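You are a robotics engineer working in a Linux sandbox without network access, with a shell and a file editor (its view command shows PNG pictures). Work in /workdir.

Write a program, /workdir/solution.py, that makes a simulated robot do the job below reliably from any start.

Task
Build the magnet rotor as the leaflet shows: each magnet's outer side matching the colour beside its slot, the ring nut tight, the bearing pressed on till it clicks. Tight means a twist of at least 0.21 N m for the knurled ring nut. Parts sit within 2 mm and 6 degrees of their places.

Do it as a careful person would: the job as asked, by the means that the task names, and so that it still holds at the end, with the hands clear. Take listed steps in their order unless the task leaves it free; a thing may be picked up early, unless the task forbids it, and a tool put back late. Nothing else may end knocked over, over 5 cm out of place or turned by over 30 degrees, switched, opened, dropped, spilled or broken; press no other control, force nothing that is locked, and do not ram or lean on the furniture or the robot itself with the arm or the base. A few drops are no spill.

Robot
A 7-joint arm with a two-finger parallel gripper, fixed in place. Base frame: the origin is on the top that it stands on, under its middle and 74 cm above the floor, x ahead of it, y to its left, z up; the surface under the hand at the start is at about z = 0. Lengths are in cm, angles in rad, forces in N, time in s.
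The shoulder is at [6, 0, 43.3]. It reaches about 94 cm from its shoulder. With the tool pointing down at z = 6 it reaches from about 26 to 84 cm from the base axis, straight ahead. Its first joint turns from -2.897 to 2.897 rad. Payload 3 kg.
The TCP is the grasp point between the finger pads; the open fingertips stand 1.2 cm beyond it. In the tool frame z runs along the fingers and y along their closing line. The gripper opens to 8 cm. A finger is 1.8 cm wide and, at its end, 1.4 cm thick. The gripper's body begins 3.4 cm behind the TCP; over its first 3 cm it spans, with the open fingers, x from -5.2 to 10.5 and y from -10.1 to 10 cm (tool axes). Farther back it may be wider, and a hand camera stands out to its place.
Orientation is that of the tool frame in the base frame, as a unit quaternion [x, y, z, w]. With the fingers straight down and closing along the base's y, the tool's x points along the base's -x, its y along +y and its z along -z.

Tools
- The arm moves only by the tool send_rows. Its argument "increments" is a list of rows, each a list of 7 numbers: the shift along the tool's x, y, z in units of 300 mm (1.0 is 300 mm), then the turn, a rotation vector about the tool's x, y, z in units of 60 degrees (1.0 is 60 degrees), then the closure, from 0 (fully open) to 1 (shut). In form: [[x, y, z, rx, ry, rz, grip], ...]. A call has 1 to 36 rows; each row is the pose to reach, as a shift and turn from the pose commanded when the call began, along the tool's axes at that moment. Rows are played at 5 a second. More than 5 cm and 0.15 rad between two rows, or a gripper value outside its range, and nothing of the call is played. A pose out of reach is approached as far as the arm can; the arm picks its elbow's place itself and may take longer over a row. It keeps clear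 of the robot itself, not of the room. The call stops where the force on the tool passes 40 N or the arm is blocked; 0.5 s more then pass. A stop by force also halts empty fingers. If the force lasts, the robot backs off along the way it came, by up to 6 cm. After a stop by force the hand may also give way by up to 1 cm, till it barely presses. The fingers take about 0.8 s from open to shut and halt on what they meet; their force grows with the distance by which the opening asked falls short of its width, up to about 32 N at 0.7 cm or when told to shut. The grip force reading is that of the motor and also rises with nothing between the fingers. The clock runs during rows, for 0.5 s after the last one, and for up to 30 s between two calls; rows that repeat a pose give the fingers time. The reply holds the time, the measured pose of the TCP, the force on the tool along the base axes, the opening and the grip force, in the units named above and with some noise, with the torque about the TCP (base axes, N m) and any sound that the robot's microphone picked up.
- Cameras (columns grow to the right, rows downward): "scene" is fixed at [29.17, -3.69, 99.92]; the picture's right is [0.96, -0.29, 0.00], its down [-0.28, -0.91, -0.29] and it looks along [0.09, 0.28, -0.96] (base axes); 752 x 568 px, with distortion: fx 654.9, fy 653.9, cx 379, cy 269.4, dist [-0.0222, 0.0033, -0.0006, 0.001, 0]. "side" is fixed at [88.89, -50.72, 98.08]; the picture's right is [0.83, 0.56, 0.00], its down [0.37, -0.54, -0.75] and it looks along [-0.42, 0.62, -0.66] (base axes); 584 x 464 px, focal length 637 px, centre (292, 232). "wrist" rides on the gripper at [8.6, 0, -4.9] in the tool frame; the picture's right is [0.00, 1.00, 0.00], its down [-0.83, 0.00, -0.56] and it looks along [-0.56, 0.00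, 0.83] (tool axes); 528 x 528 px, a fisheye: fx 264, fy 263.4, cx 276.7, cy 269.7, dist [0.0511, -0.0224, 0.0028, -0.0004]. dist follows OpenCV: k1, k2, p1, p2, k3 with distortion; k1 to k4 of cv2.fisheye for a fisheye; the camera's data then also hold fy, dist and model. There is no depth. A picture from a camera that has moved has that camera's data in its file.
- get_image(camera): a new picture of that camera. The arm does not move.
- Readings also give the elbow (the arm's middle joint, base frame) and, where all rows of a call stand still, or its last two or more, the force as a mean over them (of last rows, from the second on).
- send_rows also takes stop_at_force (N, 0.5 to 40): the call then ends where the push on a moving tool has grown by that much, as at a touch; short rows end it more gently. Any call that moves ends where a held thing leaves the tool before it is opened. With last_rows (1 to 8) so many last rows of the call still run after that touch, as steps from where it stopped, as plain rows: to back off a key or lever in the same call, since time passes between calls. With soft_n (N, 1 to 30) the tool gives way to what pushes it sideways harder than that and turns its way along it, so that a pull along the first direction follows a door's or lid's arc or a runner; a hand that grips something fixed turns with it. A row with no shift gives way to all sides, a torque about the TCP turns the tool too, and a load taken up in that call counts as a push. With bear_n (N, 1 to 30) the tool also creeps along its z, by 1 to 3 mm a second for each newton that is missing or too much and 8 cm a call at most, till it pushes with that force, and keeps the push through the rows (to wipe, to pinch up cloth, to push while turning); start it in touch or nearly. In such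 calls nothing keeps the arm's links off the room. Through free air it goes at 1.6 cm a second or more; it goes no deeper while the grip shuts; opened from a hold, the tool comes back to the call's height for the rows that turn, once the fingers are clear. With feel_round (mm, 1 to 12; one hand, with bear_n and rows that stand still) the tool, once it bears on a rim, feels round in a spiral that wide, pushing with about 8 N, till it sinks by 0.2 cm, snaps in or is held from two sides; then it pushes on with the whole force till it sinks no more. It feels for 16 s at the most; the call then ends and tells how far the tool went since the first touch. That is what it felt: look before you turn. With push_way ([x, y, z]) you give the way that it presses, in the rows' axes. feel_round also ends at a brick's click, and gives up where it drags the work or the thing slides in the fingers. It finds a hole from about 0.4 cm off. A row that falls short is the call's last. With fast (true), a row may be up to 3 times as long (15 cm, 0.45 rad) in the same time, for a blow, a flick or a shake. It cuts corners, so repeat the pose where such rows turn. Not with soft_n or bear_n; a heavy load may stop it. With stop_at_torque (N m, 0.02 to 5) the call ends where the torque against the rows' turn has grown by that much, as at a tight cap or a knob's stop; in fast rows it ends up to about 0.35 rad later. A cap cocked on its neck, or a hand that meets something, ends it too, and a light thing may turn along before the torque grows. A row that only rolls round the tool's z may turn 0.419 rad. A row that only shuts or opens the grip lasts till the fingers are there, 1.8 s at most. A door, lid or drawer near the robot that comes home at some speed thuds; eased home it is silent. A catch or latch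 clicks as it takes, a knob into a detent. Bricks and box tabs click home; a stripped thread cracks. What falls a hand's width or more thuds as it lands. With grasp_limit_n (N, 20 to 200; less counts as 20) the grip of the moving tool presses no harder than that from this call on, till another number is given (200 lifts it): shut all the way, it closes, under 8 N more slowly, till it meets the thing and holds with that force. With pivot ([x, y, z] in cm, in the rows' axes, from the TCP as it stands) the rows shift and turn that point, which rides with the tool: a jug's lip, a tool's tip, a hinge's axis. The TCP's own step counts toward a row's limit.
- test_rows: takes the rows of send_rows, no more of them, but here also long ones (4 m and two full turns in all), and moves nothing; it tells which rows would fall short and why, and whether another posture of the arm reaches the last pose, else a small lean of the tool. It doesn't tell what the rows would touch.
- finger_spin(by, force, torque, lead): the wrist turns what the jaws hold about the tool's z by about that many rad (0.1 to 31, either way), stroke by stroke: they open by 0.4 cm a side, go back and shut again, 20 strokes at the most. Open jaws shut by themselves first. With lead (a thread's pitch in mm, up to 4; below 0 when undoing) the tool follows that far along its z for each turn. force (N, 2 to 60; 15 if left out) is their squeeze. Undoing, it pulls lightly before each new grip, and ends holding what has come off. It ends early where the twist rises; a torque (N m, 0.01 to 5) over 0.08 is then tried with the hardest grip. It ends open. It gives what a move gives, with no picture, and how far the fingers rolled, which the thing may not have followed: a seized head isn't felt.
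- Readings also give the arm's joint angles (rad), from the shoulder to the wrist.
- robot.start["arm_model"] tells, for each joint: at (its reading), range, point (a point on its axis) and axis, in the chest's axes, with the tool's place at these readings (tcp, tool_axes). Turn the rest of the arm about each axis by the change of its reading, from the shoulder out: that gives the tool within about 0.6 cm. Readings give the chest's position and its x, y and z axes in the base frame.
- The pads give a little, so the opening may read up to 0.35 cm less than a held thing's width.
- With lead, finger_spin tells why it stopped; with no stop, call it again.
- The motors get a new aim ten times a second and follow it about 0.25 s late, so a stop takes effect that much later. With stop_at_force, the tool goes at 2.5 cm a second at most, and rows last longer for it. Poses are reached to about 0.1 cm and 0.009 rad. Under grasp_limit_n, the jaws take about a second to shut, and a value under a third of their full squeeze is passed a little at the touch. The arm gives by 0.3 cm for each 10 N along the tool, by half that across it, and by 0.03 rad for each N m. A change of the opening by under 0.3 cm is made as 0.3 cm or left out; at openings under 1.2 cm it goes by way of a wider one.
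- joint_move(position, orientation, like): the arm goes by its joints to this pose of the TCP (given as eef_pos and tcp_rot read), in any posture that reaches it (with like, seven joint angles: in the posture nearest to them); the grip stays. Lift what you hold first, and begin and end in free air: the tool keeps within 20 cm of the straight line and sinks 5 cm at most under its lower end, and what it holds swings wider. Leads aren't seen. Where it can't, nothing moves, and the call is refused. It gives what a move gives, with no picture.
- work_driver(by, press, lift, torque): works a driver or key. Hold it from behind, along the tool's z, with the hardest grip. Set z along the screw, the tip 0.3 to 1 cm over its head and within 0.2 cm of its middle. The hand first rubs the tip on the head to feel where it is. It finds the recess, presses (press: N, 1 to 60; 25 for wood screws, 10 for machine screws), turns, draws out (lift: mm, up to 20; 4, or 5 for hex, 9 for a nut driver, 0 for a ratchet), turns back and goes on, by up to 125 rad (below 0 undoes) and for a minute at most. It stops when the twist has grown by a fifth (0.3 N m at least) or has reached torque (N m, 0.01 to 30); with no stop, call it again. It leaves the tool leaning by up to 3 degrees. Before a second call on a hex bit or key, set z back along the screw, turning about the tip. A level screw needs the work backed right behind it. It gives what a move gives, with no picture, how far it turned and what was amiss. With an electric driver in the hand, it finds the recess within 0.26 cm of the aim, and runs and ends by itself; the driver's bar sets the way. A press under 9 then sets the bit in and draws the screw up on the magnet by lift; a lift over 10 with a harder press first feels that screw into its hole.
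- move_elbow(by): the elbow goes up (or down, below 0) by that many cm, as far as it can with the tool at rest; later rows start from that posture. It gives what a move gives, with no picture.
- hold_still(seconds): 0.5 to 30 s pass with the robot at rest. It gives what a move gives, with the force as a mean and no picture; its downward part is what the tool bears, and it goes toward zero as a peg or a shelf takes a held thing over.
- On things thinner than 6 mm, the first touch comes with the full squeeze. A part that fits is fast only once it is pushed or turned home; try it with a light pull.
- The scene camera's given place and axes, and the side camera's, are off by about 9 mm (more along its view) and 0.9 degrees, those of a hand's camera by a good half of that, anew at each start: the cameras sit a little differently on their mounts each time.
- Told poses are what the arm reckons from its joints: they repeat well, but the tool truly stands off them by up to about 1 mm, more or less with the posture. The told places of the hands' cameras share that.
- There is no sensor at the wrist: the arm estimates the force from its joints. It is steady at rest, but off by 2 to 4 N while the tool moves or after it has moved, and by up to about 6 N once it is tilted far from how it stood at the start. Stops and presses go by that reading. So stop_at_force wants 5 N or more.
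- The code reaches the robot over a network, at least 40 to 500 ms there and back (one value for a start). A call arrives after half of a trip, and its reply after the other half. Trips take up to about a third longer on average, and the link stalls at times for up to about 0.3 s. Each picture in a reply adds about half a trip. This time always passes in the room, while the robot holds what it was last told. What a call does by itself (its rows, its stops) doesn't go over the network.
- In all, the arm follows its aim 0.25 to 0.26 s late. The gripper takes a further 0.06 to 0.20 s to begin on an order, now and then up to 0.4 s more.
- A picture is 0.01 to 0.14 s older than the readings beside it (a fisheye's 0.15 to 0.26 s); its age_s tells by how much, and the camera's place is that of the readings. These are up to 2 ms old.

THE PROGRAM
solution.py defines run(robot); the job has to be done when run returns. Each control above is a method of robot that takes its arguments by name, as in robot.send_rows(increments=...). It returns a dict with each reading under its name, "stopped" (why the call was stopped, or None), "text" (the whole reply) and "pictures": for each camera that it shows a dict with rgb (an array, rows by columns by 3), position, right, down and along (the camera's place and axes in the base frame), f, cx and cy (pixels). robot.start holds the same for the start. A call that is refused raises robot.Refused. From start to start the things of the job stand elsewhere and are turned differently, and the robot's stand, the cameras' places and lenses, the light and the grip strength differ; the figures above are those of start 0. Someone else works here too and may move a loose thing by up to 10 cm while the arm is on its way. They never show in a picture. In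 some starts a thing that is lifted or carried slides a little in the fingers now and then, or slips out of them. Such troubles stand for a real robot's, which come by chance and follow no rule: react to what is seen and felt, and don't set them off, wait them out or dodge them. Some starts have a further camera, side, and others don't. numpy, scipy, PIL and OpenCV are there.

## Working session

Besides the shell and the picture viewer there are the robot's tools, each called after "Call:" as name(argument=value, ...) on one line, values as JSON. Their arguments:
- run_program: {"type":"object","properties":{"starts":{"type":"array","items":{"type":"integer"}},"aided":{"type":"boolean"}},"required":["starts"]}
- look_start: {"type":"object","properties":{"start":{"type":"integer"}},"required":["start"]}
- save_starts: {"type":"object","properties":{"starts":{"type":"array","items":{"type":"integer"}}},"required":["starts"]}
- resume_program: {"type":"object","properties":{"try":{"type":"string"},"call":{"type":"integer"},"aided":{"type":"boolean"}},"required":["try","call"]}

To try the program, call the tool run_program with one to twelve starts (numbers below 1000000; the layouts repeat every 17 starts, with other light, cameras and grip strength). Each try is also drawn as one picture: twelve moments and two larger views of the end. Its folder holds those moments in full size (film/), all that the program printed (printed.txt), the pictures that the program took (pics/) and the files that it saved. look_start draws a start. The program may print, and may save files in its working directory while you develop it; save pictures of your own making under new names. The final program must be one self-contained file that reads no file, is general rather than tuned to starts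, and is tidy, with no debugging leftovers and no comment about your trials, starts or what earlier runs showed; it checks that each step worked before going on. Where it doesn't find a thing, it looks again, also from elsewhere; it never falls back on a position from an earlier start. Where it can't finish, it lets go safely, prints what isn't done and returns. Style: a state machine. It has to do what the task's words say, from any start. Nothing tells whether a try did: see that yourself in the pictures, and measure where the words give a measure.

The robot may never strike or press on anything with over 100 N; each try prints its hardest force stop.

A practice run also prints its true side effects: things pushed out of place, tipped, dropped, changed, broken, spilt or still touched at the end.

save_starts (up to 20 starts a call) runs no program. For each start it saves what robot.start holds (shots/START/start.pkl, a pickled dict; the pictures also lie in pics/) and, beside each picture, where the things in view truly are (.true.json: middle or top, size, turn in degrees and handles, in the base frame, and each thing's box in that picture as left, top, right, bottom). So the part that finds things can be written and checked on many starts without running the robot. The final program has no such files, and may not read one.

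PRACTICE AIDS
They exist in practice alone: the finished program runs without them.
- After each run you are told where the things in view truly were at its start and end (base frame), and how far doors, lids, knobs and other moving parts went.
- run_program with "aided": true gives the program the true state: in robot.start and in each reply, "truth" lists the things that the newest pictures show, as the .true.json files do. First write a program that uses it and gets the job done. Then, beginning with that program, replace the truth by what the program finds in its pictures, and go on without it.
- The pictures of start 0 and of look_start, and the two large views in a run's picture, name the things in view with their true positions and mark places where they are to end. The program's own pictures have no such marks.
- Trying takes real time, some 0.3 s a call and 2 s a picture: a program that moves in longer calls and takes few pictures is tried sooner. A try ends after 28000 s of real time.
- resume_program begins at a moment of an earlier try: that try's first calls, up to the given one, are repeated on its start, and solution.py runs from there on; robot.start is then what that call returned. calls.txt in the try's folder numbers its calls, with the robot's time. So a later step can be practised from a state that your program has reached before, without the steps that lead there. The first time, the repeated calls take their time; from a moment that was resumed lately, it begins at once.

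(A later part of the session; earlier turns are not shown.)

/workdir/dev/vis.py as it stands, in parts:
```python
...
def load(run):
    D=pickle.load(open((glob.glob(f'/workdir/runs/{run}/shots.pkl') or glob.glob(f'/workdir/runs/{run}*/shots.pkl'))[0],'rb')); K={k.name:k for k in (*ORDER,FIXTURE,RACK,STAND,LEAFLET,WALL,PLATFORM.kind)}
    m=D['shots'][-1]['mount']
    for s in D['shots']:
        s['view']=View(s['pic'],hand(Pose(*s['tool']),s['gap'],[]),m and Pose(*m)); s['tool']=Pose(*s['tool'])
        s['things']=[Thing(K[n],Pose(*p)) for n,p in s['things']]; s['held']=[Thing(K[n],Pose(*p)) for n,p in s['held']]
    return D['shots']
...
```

View /workdir/runs/033_start125/film.png

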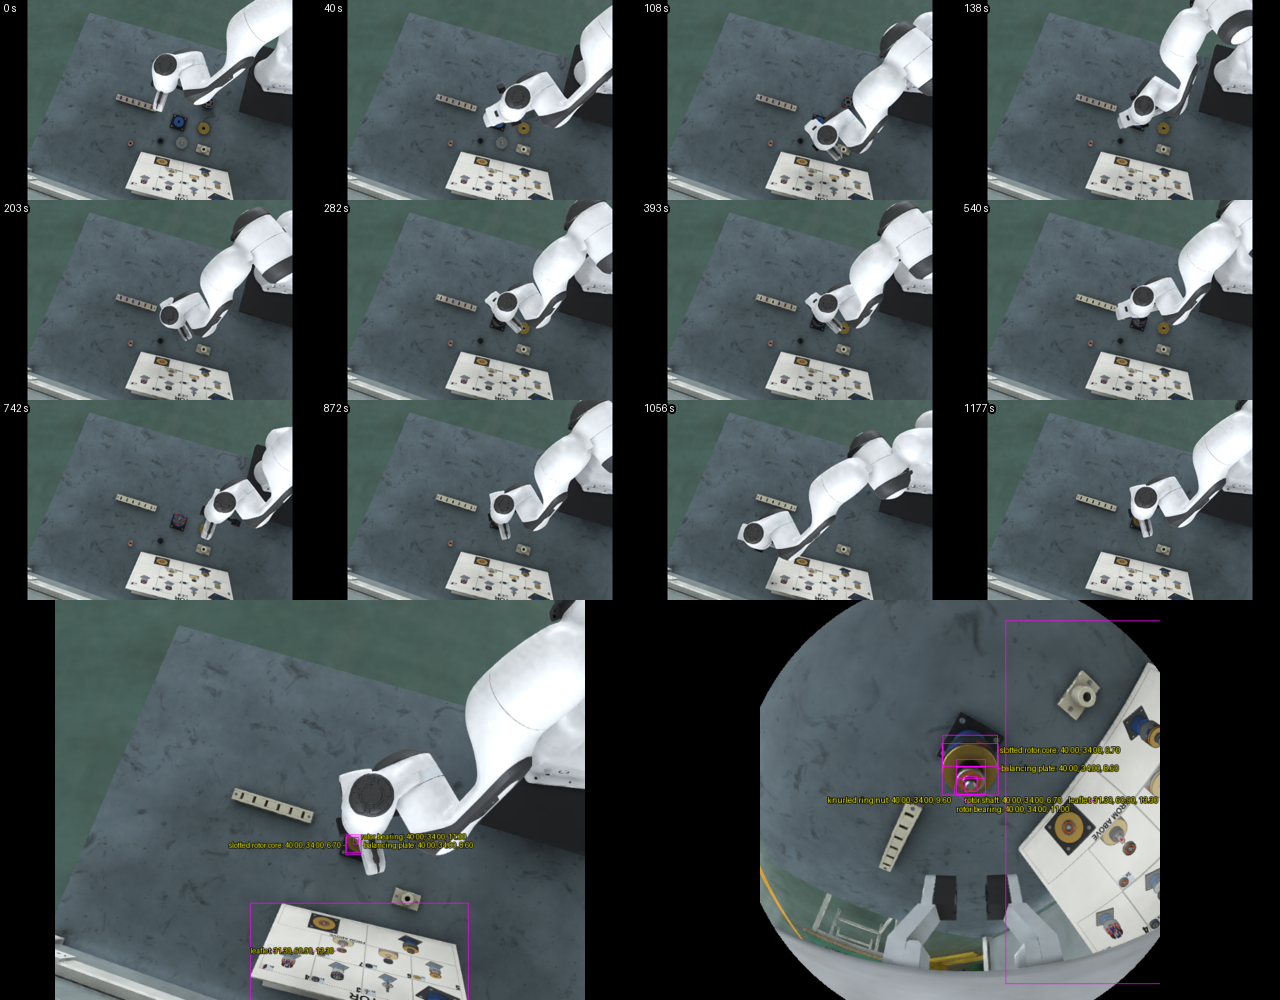

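```bash
cd /workdir && ls runs/033_start125 runs/033_start125/film; ls runs/033_start125/pics | wc -l; grep -n -i "stop\|force" runs/033_start125/calls.txt | head -40; cat src/h_job.py
```

```text
runs/033_start125:
calls.txt
film
film.png
pics
printed.txt
solution.py

runs/033_start125/film:
00_0s.png
01_40s.png
02_108s.png
03_138s.png
04_203s.png
05_282s.png
06_393s.png
07_540s.png
08_742s.png
09_872s.png
10_1056s.png
11_1177s.png
244


# ---------------------------------------------------------------- the job

class Job:
    """The state machine: each state does one step, checks it, and gives the state to go on with."""

    PATIENCE = 14  # how many setbacks one part may give
    TWISTS = (0.3, 0.3, 0.3, 0.26, 0.26, 0.23, 0.215)  # N m, asked in turn, as the pads may slip first; tight is 0.21

    def __init__(self, robot):
        self.arm, self.bench = Arm(robot), Bench()
        self.planner = Planner(self.arm, self.bench)
        self.scout = Scout(robot, self.arm, self.bench, self.planner)
        self.surveyed = self.missing = self.threaded = False
        self.done = 0  # how many parts are checked to be home
        self.setbacks = self.tries = 0  # with this part, and to mount it in this grip
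        self.tightenings = self.slips = 0  # how often the nut has come tight, and how often it has not
        self.doubts = set()
        self.plan = self.descent = None
        self.last_place, self.last_axis = None, UP  # of a part that is missing

    @property
    def kind(self):
        return ORDER[self.done]

    def run(self):
        state = self.survey
        while state:
            try:
                state = state()
            except Trouble as trouble:
                print(f"{state.__name__}: {trouble}")
                state = self.retry()

    def retry(self):
        self.setbacks += 1
        self.planner.whim = 0.15 * min(self.setbacks - 1, 4)
        return self.recover if self.setbacks <= self.PATIENCE else self.give_up

    def lose(self, part):
        self.bench.replace(part)
        self.missing, self.last_place, self.last_axis = True, part.centre * [1, 1, 0], part.axis

    def survey(self):
        self.scout.survey()
        self.surveyed, self.last_place = True, self.bench.fixed[FIXTURE].pose.p
        return self.choose

    def choose(self):
        """Picks the next part and the way to take it; one that can't be mounted as it lies is set down anew first."""
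        parts = sorted((part for part in self.bench.loose if part.kind is self.kind), key=lambda part: part.stands)
        if self.missing or not parts:
            return self.search
        standing = [part for part in parts if part.stands]
        self.plan = self.planner.pick(standing, self.bench.seats(self.kind)) or self.planner.rescue(parts[0])
        if not self.plan:
            self.lose(parts[0])
            raise Trouble(f"the hand can't get at the {self.kind.name}")
        return self.approach

    def search(self):
        """Looks for the part. The nut's faces look alike, so it is taken to lie the way up that it did last."""
        self.missing = False
        part = self.scout.search(self.kind, self.last_place)
        if not part:
            self.setbacks += 3
            raise Trouble(f"the {self.kind.name} is not to be found")
        if part.kind is NUT and part.axis @ (self.last_axis + UP / 2) < 0:
            part = part.reversed()
        self.bench.loose.append(part)
        return self.choose

    def approach(self):
        """Comes down over the part, and makes sure on the way that it is still there."""
        arm, planned, route = self.arm, self.plan.part, self.plan.route
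        arm.travel(route, self.bench.obstacles(), self.plan.gap)
        part, views = planned, []
        for pose in route.way[:2]:
            arm.reach(pose)
            view = self.scout.look()
            if not view.shows(part.centre[None], self.bench.things(part))[0]:
                continue
            views.append(view)
            seen = self.scout.follow(part, views)
            if not seen or flat_distance(seen.centre, planned.centre) > 0.5:
                self.lose(seen or part)
                raise Trouble(f"the {part.kind.name} is not where it was")
            part = seen
        shift = part.pose * planned.pose.inverse()
        self.plan = self.plan._replace(part=part, route=route._replace(way=[shift * pose for pose in route.way]))
        return self.grasp

    def grasp(self):
        arm, plan, grip = self.arm, self.plan, self.plan.route.way[-1]
        arm.place_exactly(grip.raised(Planner.HOVER - 1.5), within=0.05)
        if arm.touch(grip, 8, 0.4) and arm.pose.p[2] > grip.p[2] + 0.25:
            self.lose(plan.part)
            raise Trouble(f"the fingers met something at the {self.kind.name}")
        arm.place_exactly(grip, within=0.05)
        arm.send([arm.aim] * 7, 0.0)
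        if not arm.grips(plan.width):
            arm.set_gap(plan.gap)
            self.lose(plan.part)
            raise Trouble(f"the fingers did not close on the {self.kind.name}")
        self.bench.replace(plan.part)
        arm.take(plan.load, grip, plan.width)
        self.tries = 0
        arm.move(arm.aim.raised(2.0), step=0.6)
        return self.set_down if plan.rest else self.carry

    def bring(self, route):
        """Carries the part to the second pose of a route; gives the view there, and whether the part has shown."""
        arm, scout = self.arm, self.scout
        arm.travel(route, self.bench.obstacles())
        seen = scout.follow_load(scout.look())
        arm.reach(route.way[1])
        view = scout.look()
        if not arm.grips(arm.width):
            raise Trouble(f"the {self.kind.name} has left the fingers")
        return view, seen if self.kind is MAGNET else scout.follow_load(view)  # the core's paint is like a magnet's

    def set_down(self):
        self.put_down(self.plan.rest)
        return self.retry()

    def put_down(self, rest):
        """Puts the held part on a free spot, tilted like rest, and draws the hand back."""
        arm, planner = self.arm, self.planner
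        hanging = arm.load.at(tool_pose([0, 0, 0], 0) * arm.load.pose)
        route = (planner.put(arm.load, arm.width, rest, fall=0.2) or planner.put(arm.load, arm.width, *arm.held())
                 or planner.put(arm.load, arm.width, hanging, fall=3.0))
        if not route:
            raise Trouble(f"there is no place to set the {self.kind.name} down")
        target = route.way[-1] * arm.load.pose
        self.bring(route)
        goal = target * arm.load.pose.inverse()
        goal = goal.raised(planner.lift(goal))
        while arm.room([goal], arm.width, self.bench.obstacles()) < 0 and goal.p[2] < route.way[-1].p[2] + 2:
            goal = goal.raised(0.1)
        arm.place_exactly(goal.raised(1.5), within=0.05)
        arm.touch(goal.raised(0.06), 8, 0.15)
        arm.set_gap(arm.width + 0.8)
        self.lose(*arm.held())
        arm.load = None
        arm.move(arm.aim.raised(Planner.HOVER), step=0.6, slack=ANYHOW)

    def carry(self):
        """Brings the part over its seat, and measures both in one picture."""
        arm, bench, kind = self.arm, self.bench, self.kind
        self.tries += 1
        route = self.planner.place(arm.load, bench.seats(kind))
        if not route:
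            raise Trouble(f"the {kind.name} can't be brought to its seat")
        view, seen = self.bring(route)
        if not seen:
            raise Trouble(f"the {kind.name} is not in the fingers as it was taken")
        self.scout.follow_base(kind, [view])
        self.plan = self.plan._replace(part=bench.seated(*arm.held()))
        self.descent = self.planner.descent(arm.load, self.plan.part.pose, bench.obstacles())
        return self.mount

    def mount(self):
        """Lowers the part onto the rotor, and lets go once it is guided."""
        arm, part, (hover, low, *_) = self.arm, self.plan.part, self.descent
        rim = hover.p[2] - 1.5
        if part.kind is SHAFT:
            self.key_in(low, rim)
        else:
            self.slide_on(low, rim)
        if arm.pose.p[2] > rim - 1.0 or not arm.grips(arm.width):
            raise Trouble(f"the {part.kind.name} does not go on")
        arm.load = None
        self.bench.rotor.append(part)
        arm.set_gap(part.kind.width + 0.8)
        return self.inspect

    def slide_on(self, low, rim):
        """Goes down; where the part meets the rim, it pushes on from where that has led it, or else hops aside."""
        arm, hop = self.arm, 0.11 if self.kind is MAGNET else 0.16
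        for forward, aside in ((0, 0), (-1, 0), (1, 0), (0, 1), (0, -1), (-2, 0), (2, 0)):
            goal = low.moved(hop * (forward * heading(low.yaw) + aside * heading(low.yaw + TAU / 4)))
            arm.place_exactly(goal.at_height(rim + 0.5))
            if arm.touch(goal, 8) and arm.pose.p[2] > rim - 0.5:
                arm.touch(Pose(arm.pose.at_height(goal.p[2]).p, goal.R), 8)
            if self.kind is not MAGNET and arm.pose.p[2] > rim - 0.5:
                arm.bear_down(10, feel_round=3)
            if arm.pose.p[2] < rim - 0.5:
                break
            arm.move(arm.aim.at_height(rim + 0.5), step=0.5)
        if low.p[2] + 0.5 < arm.pose.p[2] < rim - 0.5:
            arm.bear_down(6, feel_round=2)

    def key_in(self, low, rim):
        """Turns the shaft on the fixture, the way that the nut will, until its flats drop into the pocket."""
        arm, aside = self.arm, 0.08 * (self.tries > 1) * heading(2.4 * self.tries)
        low, axis = low.moved(aside), self.plan.part.pose.p + aside
        arm.place_exactly(low.at_height(rim + 0.5))
        arm.touch(low, 8)
        for angles in np.split(np.linspace(0, KEY_SEARCH, 109)[1:], 12):
            if arm.pose.p[2] < rim - 0.4:
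                break
            arm.bear_down(6, [low.turned(angle * UP, axis).at_height(arm.aim.p[2]) for angle in angles])
        for force in (6, 6, 10):
            if arm.pose.p[2] > low.p[2] + 0.15:
                arm.bear_down(force)

    def inspect(self):
        """Looks whether the last part is on the rotor, and how far down."""
        scout, kind = self.scout, self.kind
        views = self.views_of(self.bench.rotor[-1])
        scout.follow_base(kind, views)
        height = scout.height_on_rotor(self.bench.rotor[-1], views)
        if height is None:
            if kind is not MAGNET or scout.slot_is_empty(views):
                self.lose(self.bench.rotor[-1])
            raise Trouble(f"the {kind.name} does not show on the rotor")
        if kind is SHAFT and height > kind.seat + 0.8:
            self.bench.loose.append(Thing(SHAFT, self.bench.rotor.pop().pose.at_height(height)))
            raise Trouble("the shaft is not in its pocket")
        if kind is NUT and self.tightenings < (1 if height < kind.seat + 0.12 else 2):
            self.threaded |= height > kind.seat + 0.12
            return self.tighten if self.threaded else self.try_thread
        if kind is BEARING or height > kind.seat + (0.45 if kind is MAGNET else 0.25):
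            return self.press
        return self.accept

    def views_of(self, part):
        """A slanted and a steep view of a mounted part."""
        arm = self.arm
        if flat_distance(arm.aim.p, part.pose.p) > 2.0 or arm.aim.p[2] > LOW - 1:
            self.go_over(part, LOW - 3, part.kind.width + 0.8)
        arm.move(arm.aim.at_height(max(14.0, part.pose.p[2] + part.kind.height + 3.5)), step=1.5, rest=1, slack=ROUGHLY)
        slanted, above = self.scout.look(), arm.aim.at_height(LOW + 0.5)
        arm.move(above, slack=ANYHOW)
        for back in (above.moved(-distance * heading(above.yaw)) for distance in (6.0, 3.0)):
            if (arm.kinematics.follow(along([above, back]), arm.joints) is not None
                    and arm.room([back], arm.gap, self.bench.obstacles()) > 1.5):
                arm.move(back, rest=1, slack=ANYHOW)
                break
        return [slanted, self.scout.look()]

    def go_over(self, part, height, gap):
        """Brings the upright tool over a mounted part, to just above this height; gives the pose at the height."""
        yaws = part.pose.yaw + (np.array([0, np.pi]) if part.kind is MAGNET else np.arange(12) * TAU / 12)
        place = part.pose.p if part.kind is MAGNET else self.bench.seats(NUT)[0].p
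        route = self.planner.over(part, upright(place).at_height(height).p, gap, yaws)
        if not route:
            raise Trouble(f"the hand can't get at the {part.kind.name}")
        self.arm.travel(route, self.bench.obstacles(), gap)
        self.arm.move(route.way[1])
        return route.way[2].at_height(height)

    def spin(self, twists):
        """Turns the nut, asking for each of these twists in turn; tells whether the twist has risen to one."""
        arm = self.arm
        grip = self.go_over(self.bench.rotor[-1], NUT.rest + NUT.grip, NUT.width + 1.4)
        arm.place_exactly(grip.raised(2.0))
        if arm.touch(grip, 8) and arm.pose.p[2] > grip.p[2] + 0.25:
            raise Trouble("the fingers met something at the ring nut")
        for twist in twists:
            stopped = arm.call("finger_spin", by=25, force=15, torque=twist, lead=1.0) or ""
            arm.gap_asked = max(arm.gap, NUT.width + 1.0)
            slipped_at = re.search(r"at about (\d+\.\d+) N m", stopped)
            if "rose to the torque" in stopped or (slipped_at and float(slipped_at[1]) > self.TWISTS[-1]):
                return True
            if arm.gap < NUT.width + 0.5:
                arm.set_gap(arm.gap_asked)
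            arm.place_exactly(tool_pose(grip.raised(-0.3).p, arm.aim.yaw), within=0.05)
        return False

    def try_thread(self):
        """A nut that is down before it was turned, and then spins freely, is upside down and has to come off."""
        self.threaded = self.spin(self.TWISTS[-1:] * 3)
        if not self.threaded:
            self.bench.loose.append(self.bench.rotor.pop().reversed())
            raise Trouble("the ring nut's thread does not take")
        return self.tighten

    def tighten(self):
        """Screws the nut down until the twist has risen."""
        if not self.spin(self.TWISTS):
            self.slips += 1
            if self.slips < 2:
                raise Trouble("the ring nut did not come tight")
            self.doubts.add("the pads slip on the ring nut before it is felt to be tight")
        self.tightenings += 1
        return self.inspect

    def press(self):
        """Pushes the part home with the fingertips; the bearing till it clicks."""
        arm, part, kind = self.arm, self.bench.rotor[-1], self.kind
        home = kind.seat + kind.height + FINGERTIP
        gap = {MAGNET: 0.0, BEARING: 1.45}.get(kind, 2.2)
        goal = self.go_over(part, max(home, SHAFT.seat + SHAFT.height + FINGERTIP - 1.0), gap)
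        arm.place_exactly(arm.aim)
        arm.touch(goal.at_height(home - 0.3), 8)
        for force in (12, 18, 24, 30, 30) if kind is BEARING else (10,):
            arm.bear_down(force, [goal.at_height(arm.aim.p[2])] * 8)
            if self.clicked:
                break
        reached = arm.pose.p[2]
        arm.move(arm.aim.raised(1.5), step=0.5)
        if reached > home + 0.2 or (kind is BEARING and not self.clicked):
            raise Trouble(f"the {kind.name} does not go home")
        return self.accept

    @property
    def clicked(self):
        return any(word in sound for sound in self.arm.sounds for word in ("snap", "click"))

    def accept(self):
        bench = self.bench
        if self.kind is CORE:  # the slots that point along the arm's reach leave it the least choice: they go first
            core = bench.rotor[-1].pose
            outward = bearing_of(core.p - self.arm.kinematics.shoulder)
            bench.slots = sorted(range(6), key=lambda slot: -abs(np.cos(core.yaw + slot * TAU / 6 - outward)))
        elif self.kind is MAGNET:
            bench.slots.pop(0)
        self.done += 1
        self.setbacks = self.planner.whim = 0
        self.arm.sounds.clear()
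        return self.choose if self.done < len(ORDER) else self.finish

    def back_off(self):
        """Draws the hand back; a part that has left it is looked for on the rotor, if it was over its seat."""
        arm = self.arm
        arm.aim = arm.pose
        if arm.load and not arm.grips(arm.width):
            (part,), arm.load = arm.held(), None
            if flat_distance(part.pose.p, self.bench.seated(part).pose.p) < 1.0:
                self.bench.rotor.append(self.bench.seated(part))
            else:
                self.lose(part)
            arm.set_gap(arm.width + 0.8)
        arm.leave()

    def recover(self):
        """Takes the job up where the hand and the bench now stand."""
        self.back_off()
        if not self.surveyed:
            return self.survey
        if self.done == len(ORDER):
            return self.finish
        if not self.arm.load:
            return self.inspect if len(self.bench.rotor) > self.done else self.choose
        if self.tries >= 3 and self.kind is not SHAFT:
            self.plan = self.plan._replace(rest=Thing(self.kind, upright([0, 0, 0])))
        return self.set_down if self.plan.rest else self.carry

    def finish(self):
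        self.arm.leave()
        self.arm.move(self.arm.aim.at_height(max(self.arm.aim.p[2], LOW + 6)), slack=ANYHOW)
        print("Not sure to be done: " + "; ".join(self.doubts) if self.doubts else "The rotor is built.")

    def give_up(self):
        print("Not done:", ", ".join(kind.name for kind in ORDER[self.done:]))
        try:
            self.back_off()
            if self.arm.load:
                self.put_down(*self.arm.held())
                self.arm.leave()
        except Trouble as trouble:
            print(f"The hand could not be cleared: {trouble}")


def run(robot):
    Job(robot).run()
```

```bash
cd /workdir && ls dev; head -30 runs/033_start125/calls.txt; ls runs/033_start125/pics | head -12; cat runs/033_start125/pics/$(ls runs/033_start125/pics | grep json | sed -n 8p); cat src/b_things.py | head -150
```

```text
cam.py
corr10.npy
d1.py
dbg.py
drop.py
drop0.py
e1.py
e2.py
e3.py
e4.py
e5.py
e6.py
e7.py
e8.py
fake.py
kin.py
lib0.py
lib1.py
log.py
meas.py
mk.sh
mont.py
probe.py
short.py
show.sh
stats.py
surv.py
t.py
t1.py
t10.py
t11.py
t12.py
t13.py
t14.py
t15.py
t16.py
t17.py
t18.py
t19.py
t2.py
t20.py
t21.py
t22.py
t23.py
t24.py
t25.py
t26.py
t27.py
t28.py
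t29.py
t3.py
t30.py
t31.py
t4.py
t5.py
t6.py
t7.py
t8.py
t9.py
view0.py
vis.py
1 7.9 s send_rows
2 10.0 s joint_move
3 14.8 s joint_move
4 16.0 s joint_move
5 18.5 s send_rows
6 19.0 s get_image
7 21.5 s send_rows
8 23.0 s joint_move
9 28.6 s joint_move
10 30.6 s joint_move
11 33.1 s send_rows
12 33.7 s get_image
13 36.5 s joint_move
14 37.0 s get_image
15 39.9 s joint_move
16 40.4 s get_image
17 43.3 s joint_move
18 43.8 s get_image
19 52.9 s joint_move
20 53.3 s get_image
21 56.4 s joint_move
22 56.9 s get_image
23 59.7 s joint_move
24 60.2 s get_image
25 62.6 s joint_move
26 64.5 s joint_move
27 65.0 s get_image
28 96.8 s joint_move
29 98.9 s joint_move
30 100.6 s send_rows
000_scene.json
000_scene.png
000_side.json
000_side.png
000_wrist.json
000_wrist.png
008_wrist.json
008_wrist.png
016_wrist.json
016_wrist.png
019_wrist.json
019_wrist.png
{"position": [43.18, 42.13, 36.95], "right": [-0.7521, 0.6589, 0.0007], "down": [0.5459, 0.6225, 0.5608], "along": [0.3691, 0.4222, -0.828], "f": 264.0, "cx": 276.7, "cy": 269.7, "fy": 263.4, "dist": [0.0511, -0.0224, 0.0028, -0.0004], "model": "fisheye", "age_s": 0.19}

# ---------------------------------------------------------------- the things of the job

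class Colour(namedtuple("Colour", "ranges wanted")):
    """Ranges of tint against the bare table; a | b is either of two colours, ~a is anything but a."""

    def holds(self, tints):
        inside = [((tints > low) & (tints < high)).all(axis=-1) for low, high in self.ranges]
        return np.any(inside, axis=0) == self.wanted

    def __or__(self, other):
        return Colour(self.ranges + other.ranges, True)

    def __invert__(self):
        return Colour(self.ranges, not self.wanted)


def tint(light=(-9, 9), warm=(-9, 9), green=(-9, 9), contrast=(-9, 9)):
    return Colour([np.transpose([light, warm, green, contrast])], True)


TABLE = tint((-0.5, 0.3), (-0.15, 0.07), (-0.09, 0.09))
STEEL = tint((-0.45, 0.8), (0.055, 0.22), (-0.08, 0.05))
BLACK = tint((-4, -0.52), (-0.35, 0.45), (-0.25, 0.2))
BRASS = tint((-0.7, 1.1), (0.55, 1.8), (0.08, 0.5))
ORANGE = tint((-1.1, 0.8), (0.36, 2.2), (-0.28, 0.06))
RED = tint((-1.3, 0.7), (0.35, 2.8), (-1.2, -0.17))
BLUE = tint((-1.3, 0.7), (-2.2, -0.33), (-0.45, 0.12))
BEIGE = tint((0.15, 1.0), (0.19, 0.45), (-0.08, 0.07))
PAPER = tint((0.55, 2.5), (-0.1, 0.33), (-0.12, 0.1))
GLINT = tint(warm=(-0.25, 0.4), green=(-0.15, 0.15), contrast=(0.16, 9))  # turned metal, which may mirror the table
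METAL = (STEEL | tint((0.3, 3), (-0.15, 0.3), (-0.1, 0.1))
         | tint((-0.5, 3), (-0.25, 0.4), (-0.15, 0.15), contrast=(0.22, 9)))


class Kind:
    """A thing's shape, standing on its frame's origin, with the lines and the coloured patches that show on it.

    It may also be known by other patches. It looks the same again after a turn by period; 0 is for round things.
    """

    def __init__(self, name, solids, marks=(), patches=(), period=0.0, other_patches=()):
        self.name, self.solids, self.marks, self.period = name, solids, list(marks), period
        self.looks = [look for look in (patches, other_patches) if look]
        self.height = max(solid.middle[2] + solid.half[2] for solid in solids)

    @cached_property
    def surface(self):
        return np.vstack([solid.surface() for solid in self.solids])

    @cached_property
    def rims(self):
        return np.vstack([solid.rim(solid.middle[2] + side * solid.half[2], step=0.3)[:, 0]
                          for solid in self.solids for side in (-1, 1)])


# A way to hold a part: the number of its own axis that the fingers close along, or None for across a round part; its
# width there; and points in it that the pads should cover.
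Hold = namedtuple("Hold", "axis width body")
Fallen = namedtuple("Fallen", "colour holds tilts")


class Part(Kind):
    """A part of the rotor: where it is gripped, how wide it is there, and the heights of its foot when it
    first meets the rotor, when it has slid on, and when it is home.

    fallen is for when it lies anyhow: its colour from all sides, the ways to hold it, and the tilts, best first, at
    which it is let go to stand it up. A reversible part fits either way up.
    """

    def __init__(self, name, grip, width, heights, fallen, reversible=True, **looks):
        super().__init__(name, **looks)
        self.grip, self.width, self.fallen, self.reversible = grip, width, fallen, reversible
        self.entry, self.rest, self.seat = heights


class Thing(namedtuple("Thing", "kind pose")):
    def at(self, pose):
        return Thing(self.kind, pose)

    @property
    def centre(self):
        return self.pose.apply(self.kind.height / 2 * UP)

    @property
    def axis(self):
        return self.pose.R[:, 2]

    @property
    def lowest(self):
        return self.pose.apply(self.kind.rims)[:, 2].min()

    @property
    def stands(self):
        return self.pose.R[2, 2] > 0.999

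    def turned(self, vector):
        return self.at(self.pose.turned(vector, self.centre))

    def reversed(self):
        return self.turned(np.pi * self.pose.R[:, 0])

    def edges(self, eye):
        """The lines that face the eye, in the thing's own frame."""
        eye = self.pose.inverse().apply(eye)
        return np.vstack([solid.edges(eye) for solid in self.kind.solids] + self.kind.marks)

    def blocks(self, eye, points):
        own = self.pose.inverse()
        eye, points = own.apply(eye), own.apply(points)
        return np.any([solid.blocks(eye, points) for solid in self.kind.solids], axis=0)

    def clearance(self, points):
        """The least distance from the thing to these points."""
        near = self.pose.inverse().apply(points[np.abs(points - self.pose.p).max(axis=1) < 28])
        return min(solid.distance(near).min(initial=10.0) for solid in self.kind.solids)


class Backdrop(Thing):
    """A thing that could be taken for whatever stands in front of it, and so hides that too."""

    def blocks(self, eye, points):
        return super().blocks(eye, eye + (points - eye) * eye[2] / np.maximum(eye[2] - points[..., 2:], 1.0))


def surface_of(things):
    return np.vstack([thing.pose.apply(thing.kind.surface) for thing in things])


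def spine(z_from, z_to, half_x=0.0, half_y=0.0):
    """Points on a part's axis between two heights, and so far to the sides of it."""
    return lattice(np.unique([-half_x, 0, half_x]), np.unique([-half_y, 0, half_y]), np.linspace(z_from, z_to, 19))


def wheel_holds(width, thickness):
    """The ways to hold a wheel: across it, or by its faces."""
    return [Hold(None, width, spine(0, thickness)), Hold(2, thickness, ring(0.75, width / 2, thickness / 2)[::2])]


def core_paint(side):
    """Points on the three red paint marks of the core, or for side -1 on the blue ones."""
    return repeated(line([0, -0.5, 3], [0, 0.5, 3]), [side * 2.66, 0, 0], 3)[:, 0]


def magnet_paint(side):
    """Points on the red half of a magnet, or for side -1 on the blue half."""
    across = np.linspace(-0.6, 0.6, 7)
    return np.vstack([lattice(side * np.array([0.08, 0.12, 0.16]), across, 2.92),
                      lattice(side * 0.25, across, np.linspace(0.3, 2.7, 6))])
```

```bash
cd /workdir && cat > dev/polar.py <<'E'
import sys,json,glob,os,numpy as np,cv2
def crop(f,P,size=260,half=3.6):
    j=json.load(open(f[:-3]+'json')); im=cv2.imread(f)
    g=np.linspace(-half,half,size); X,Y=np.meshgrid(g,-g)
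    pts=np.stack([X+P[0],Y+P[1],0*X+8.2],-1).reshape(-1,3)-j['position']
    c=pts@np.array([j['right'],j['down'],j['along']]).T
    if c[:,2].min()<1: return None
    K=np.array([[j['f'],0,j['cx']],[0,j['fy'],j['cy']],[0,0,1.]])
    uv=cv2.fisheye.distortPoints((c[:,:2]/c[:,2:]).reshape(-1,1,2),K,np.array(j['dist'])).reshape(size,size,2).astype('f4')
    if uv.min()<0 or uv.max()>527: return None
    d=np.array([P[0],P[1],8.2])-j['position']
    return cv2.remap(im,uv[...,0],uv[...,1],cv2.INTER_CUBIC),np.linalg.norm(d),-d[2]/np.linalg.norm(d)
run=sys.argv[1]; tiles=[]
for a in sys.argv[3:]:
    s,x,y=a.split(','); P=(float(x),float(y)); best=None
    for f in sorted(glob.glob(f'runs/{run}_start{s}/pics/*_wrist.png'),key=lambda f:int(os.path.basename(f).split('_')[0])):
        r=crop(f,P)
        if r is None or r[1]>20 or r[2]<0.9: continue
        im=r[0].astype(float); b,g,rr=im[...,0]+1,im[...,1]+1,im[...,2]+1
        yy,xx=np.mgrid[:260,:260]; rad=np.hypot(xx-130,yy-130)*7.2/260
        m=(rad>1.2)&(rad<2.4)
        brass=((rr/b>1.7)&(g/b>1.4))[m].mean()
        if brass<0.2: best=(f,r[0])
        elif best and brass>0.6: break
    t=best[1].copy(); t=np.clip(t*(200/np.percentile(t,98)),0,255).astype('u1')
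    t=cv2.resize(t,(330,330),interpolation=cv2.INTER_CUBIC)
    cv2.putText(t,s+' '+os.path.basename(best[0])[:4],(3,15),0,0.5,(0,255,255),1); tiles.append(t)
while len(tiles)%4: tiles.append(0*tiles[0])
cv2.imwrite(sys.argv[2],np.vstack([np.hstack(tiles[i:i+4]) for i in range(0,len(tiles),4)]))
E
python dev/polar.py 033 /tmp/polar033.png 120,24,-35 121,40,34 122,50,24 123,40,34 124,52.3,-4.3 125,40,34 126,30,29 127,45.2,-11.3 128,40,34 129,52.3,-4.3 130,39.6,31.1 131,34,-40
```

```text
(no output)
```

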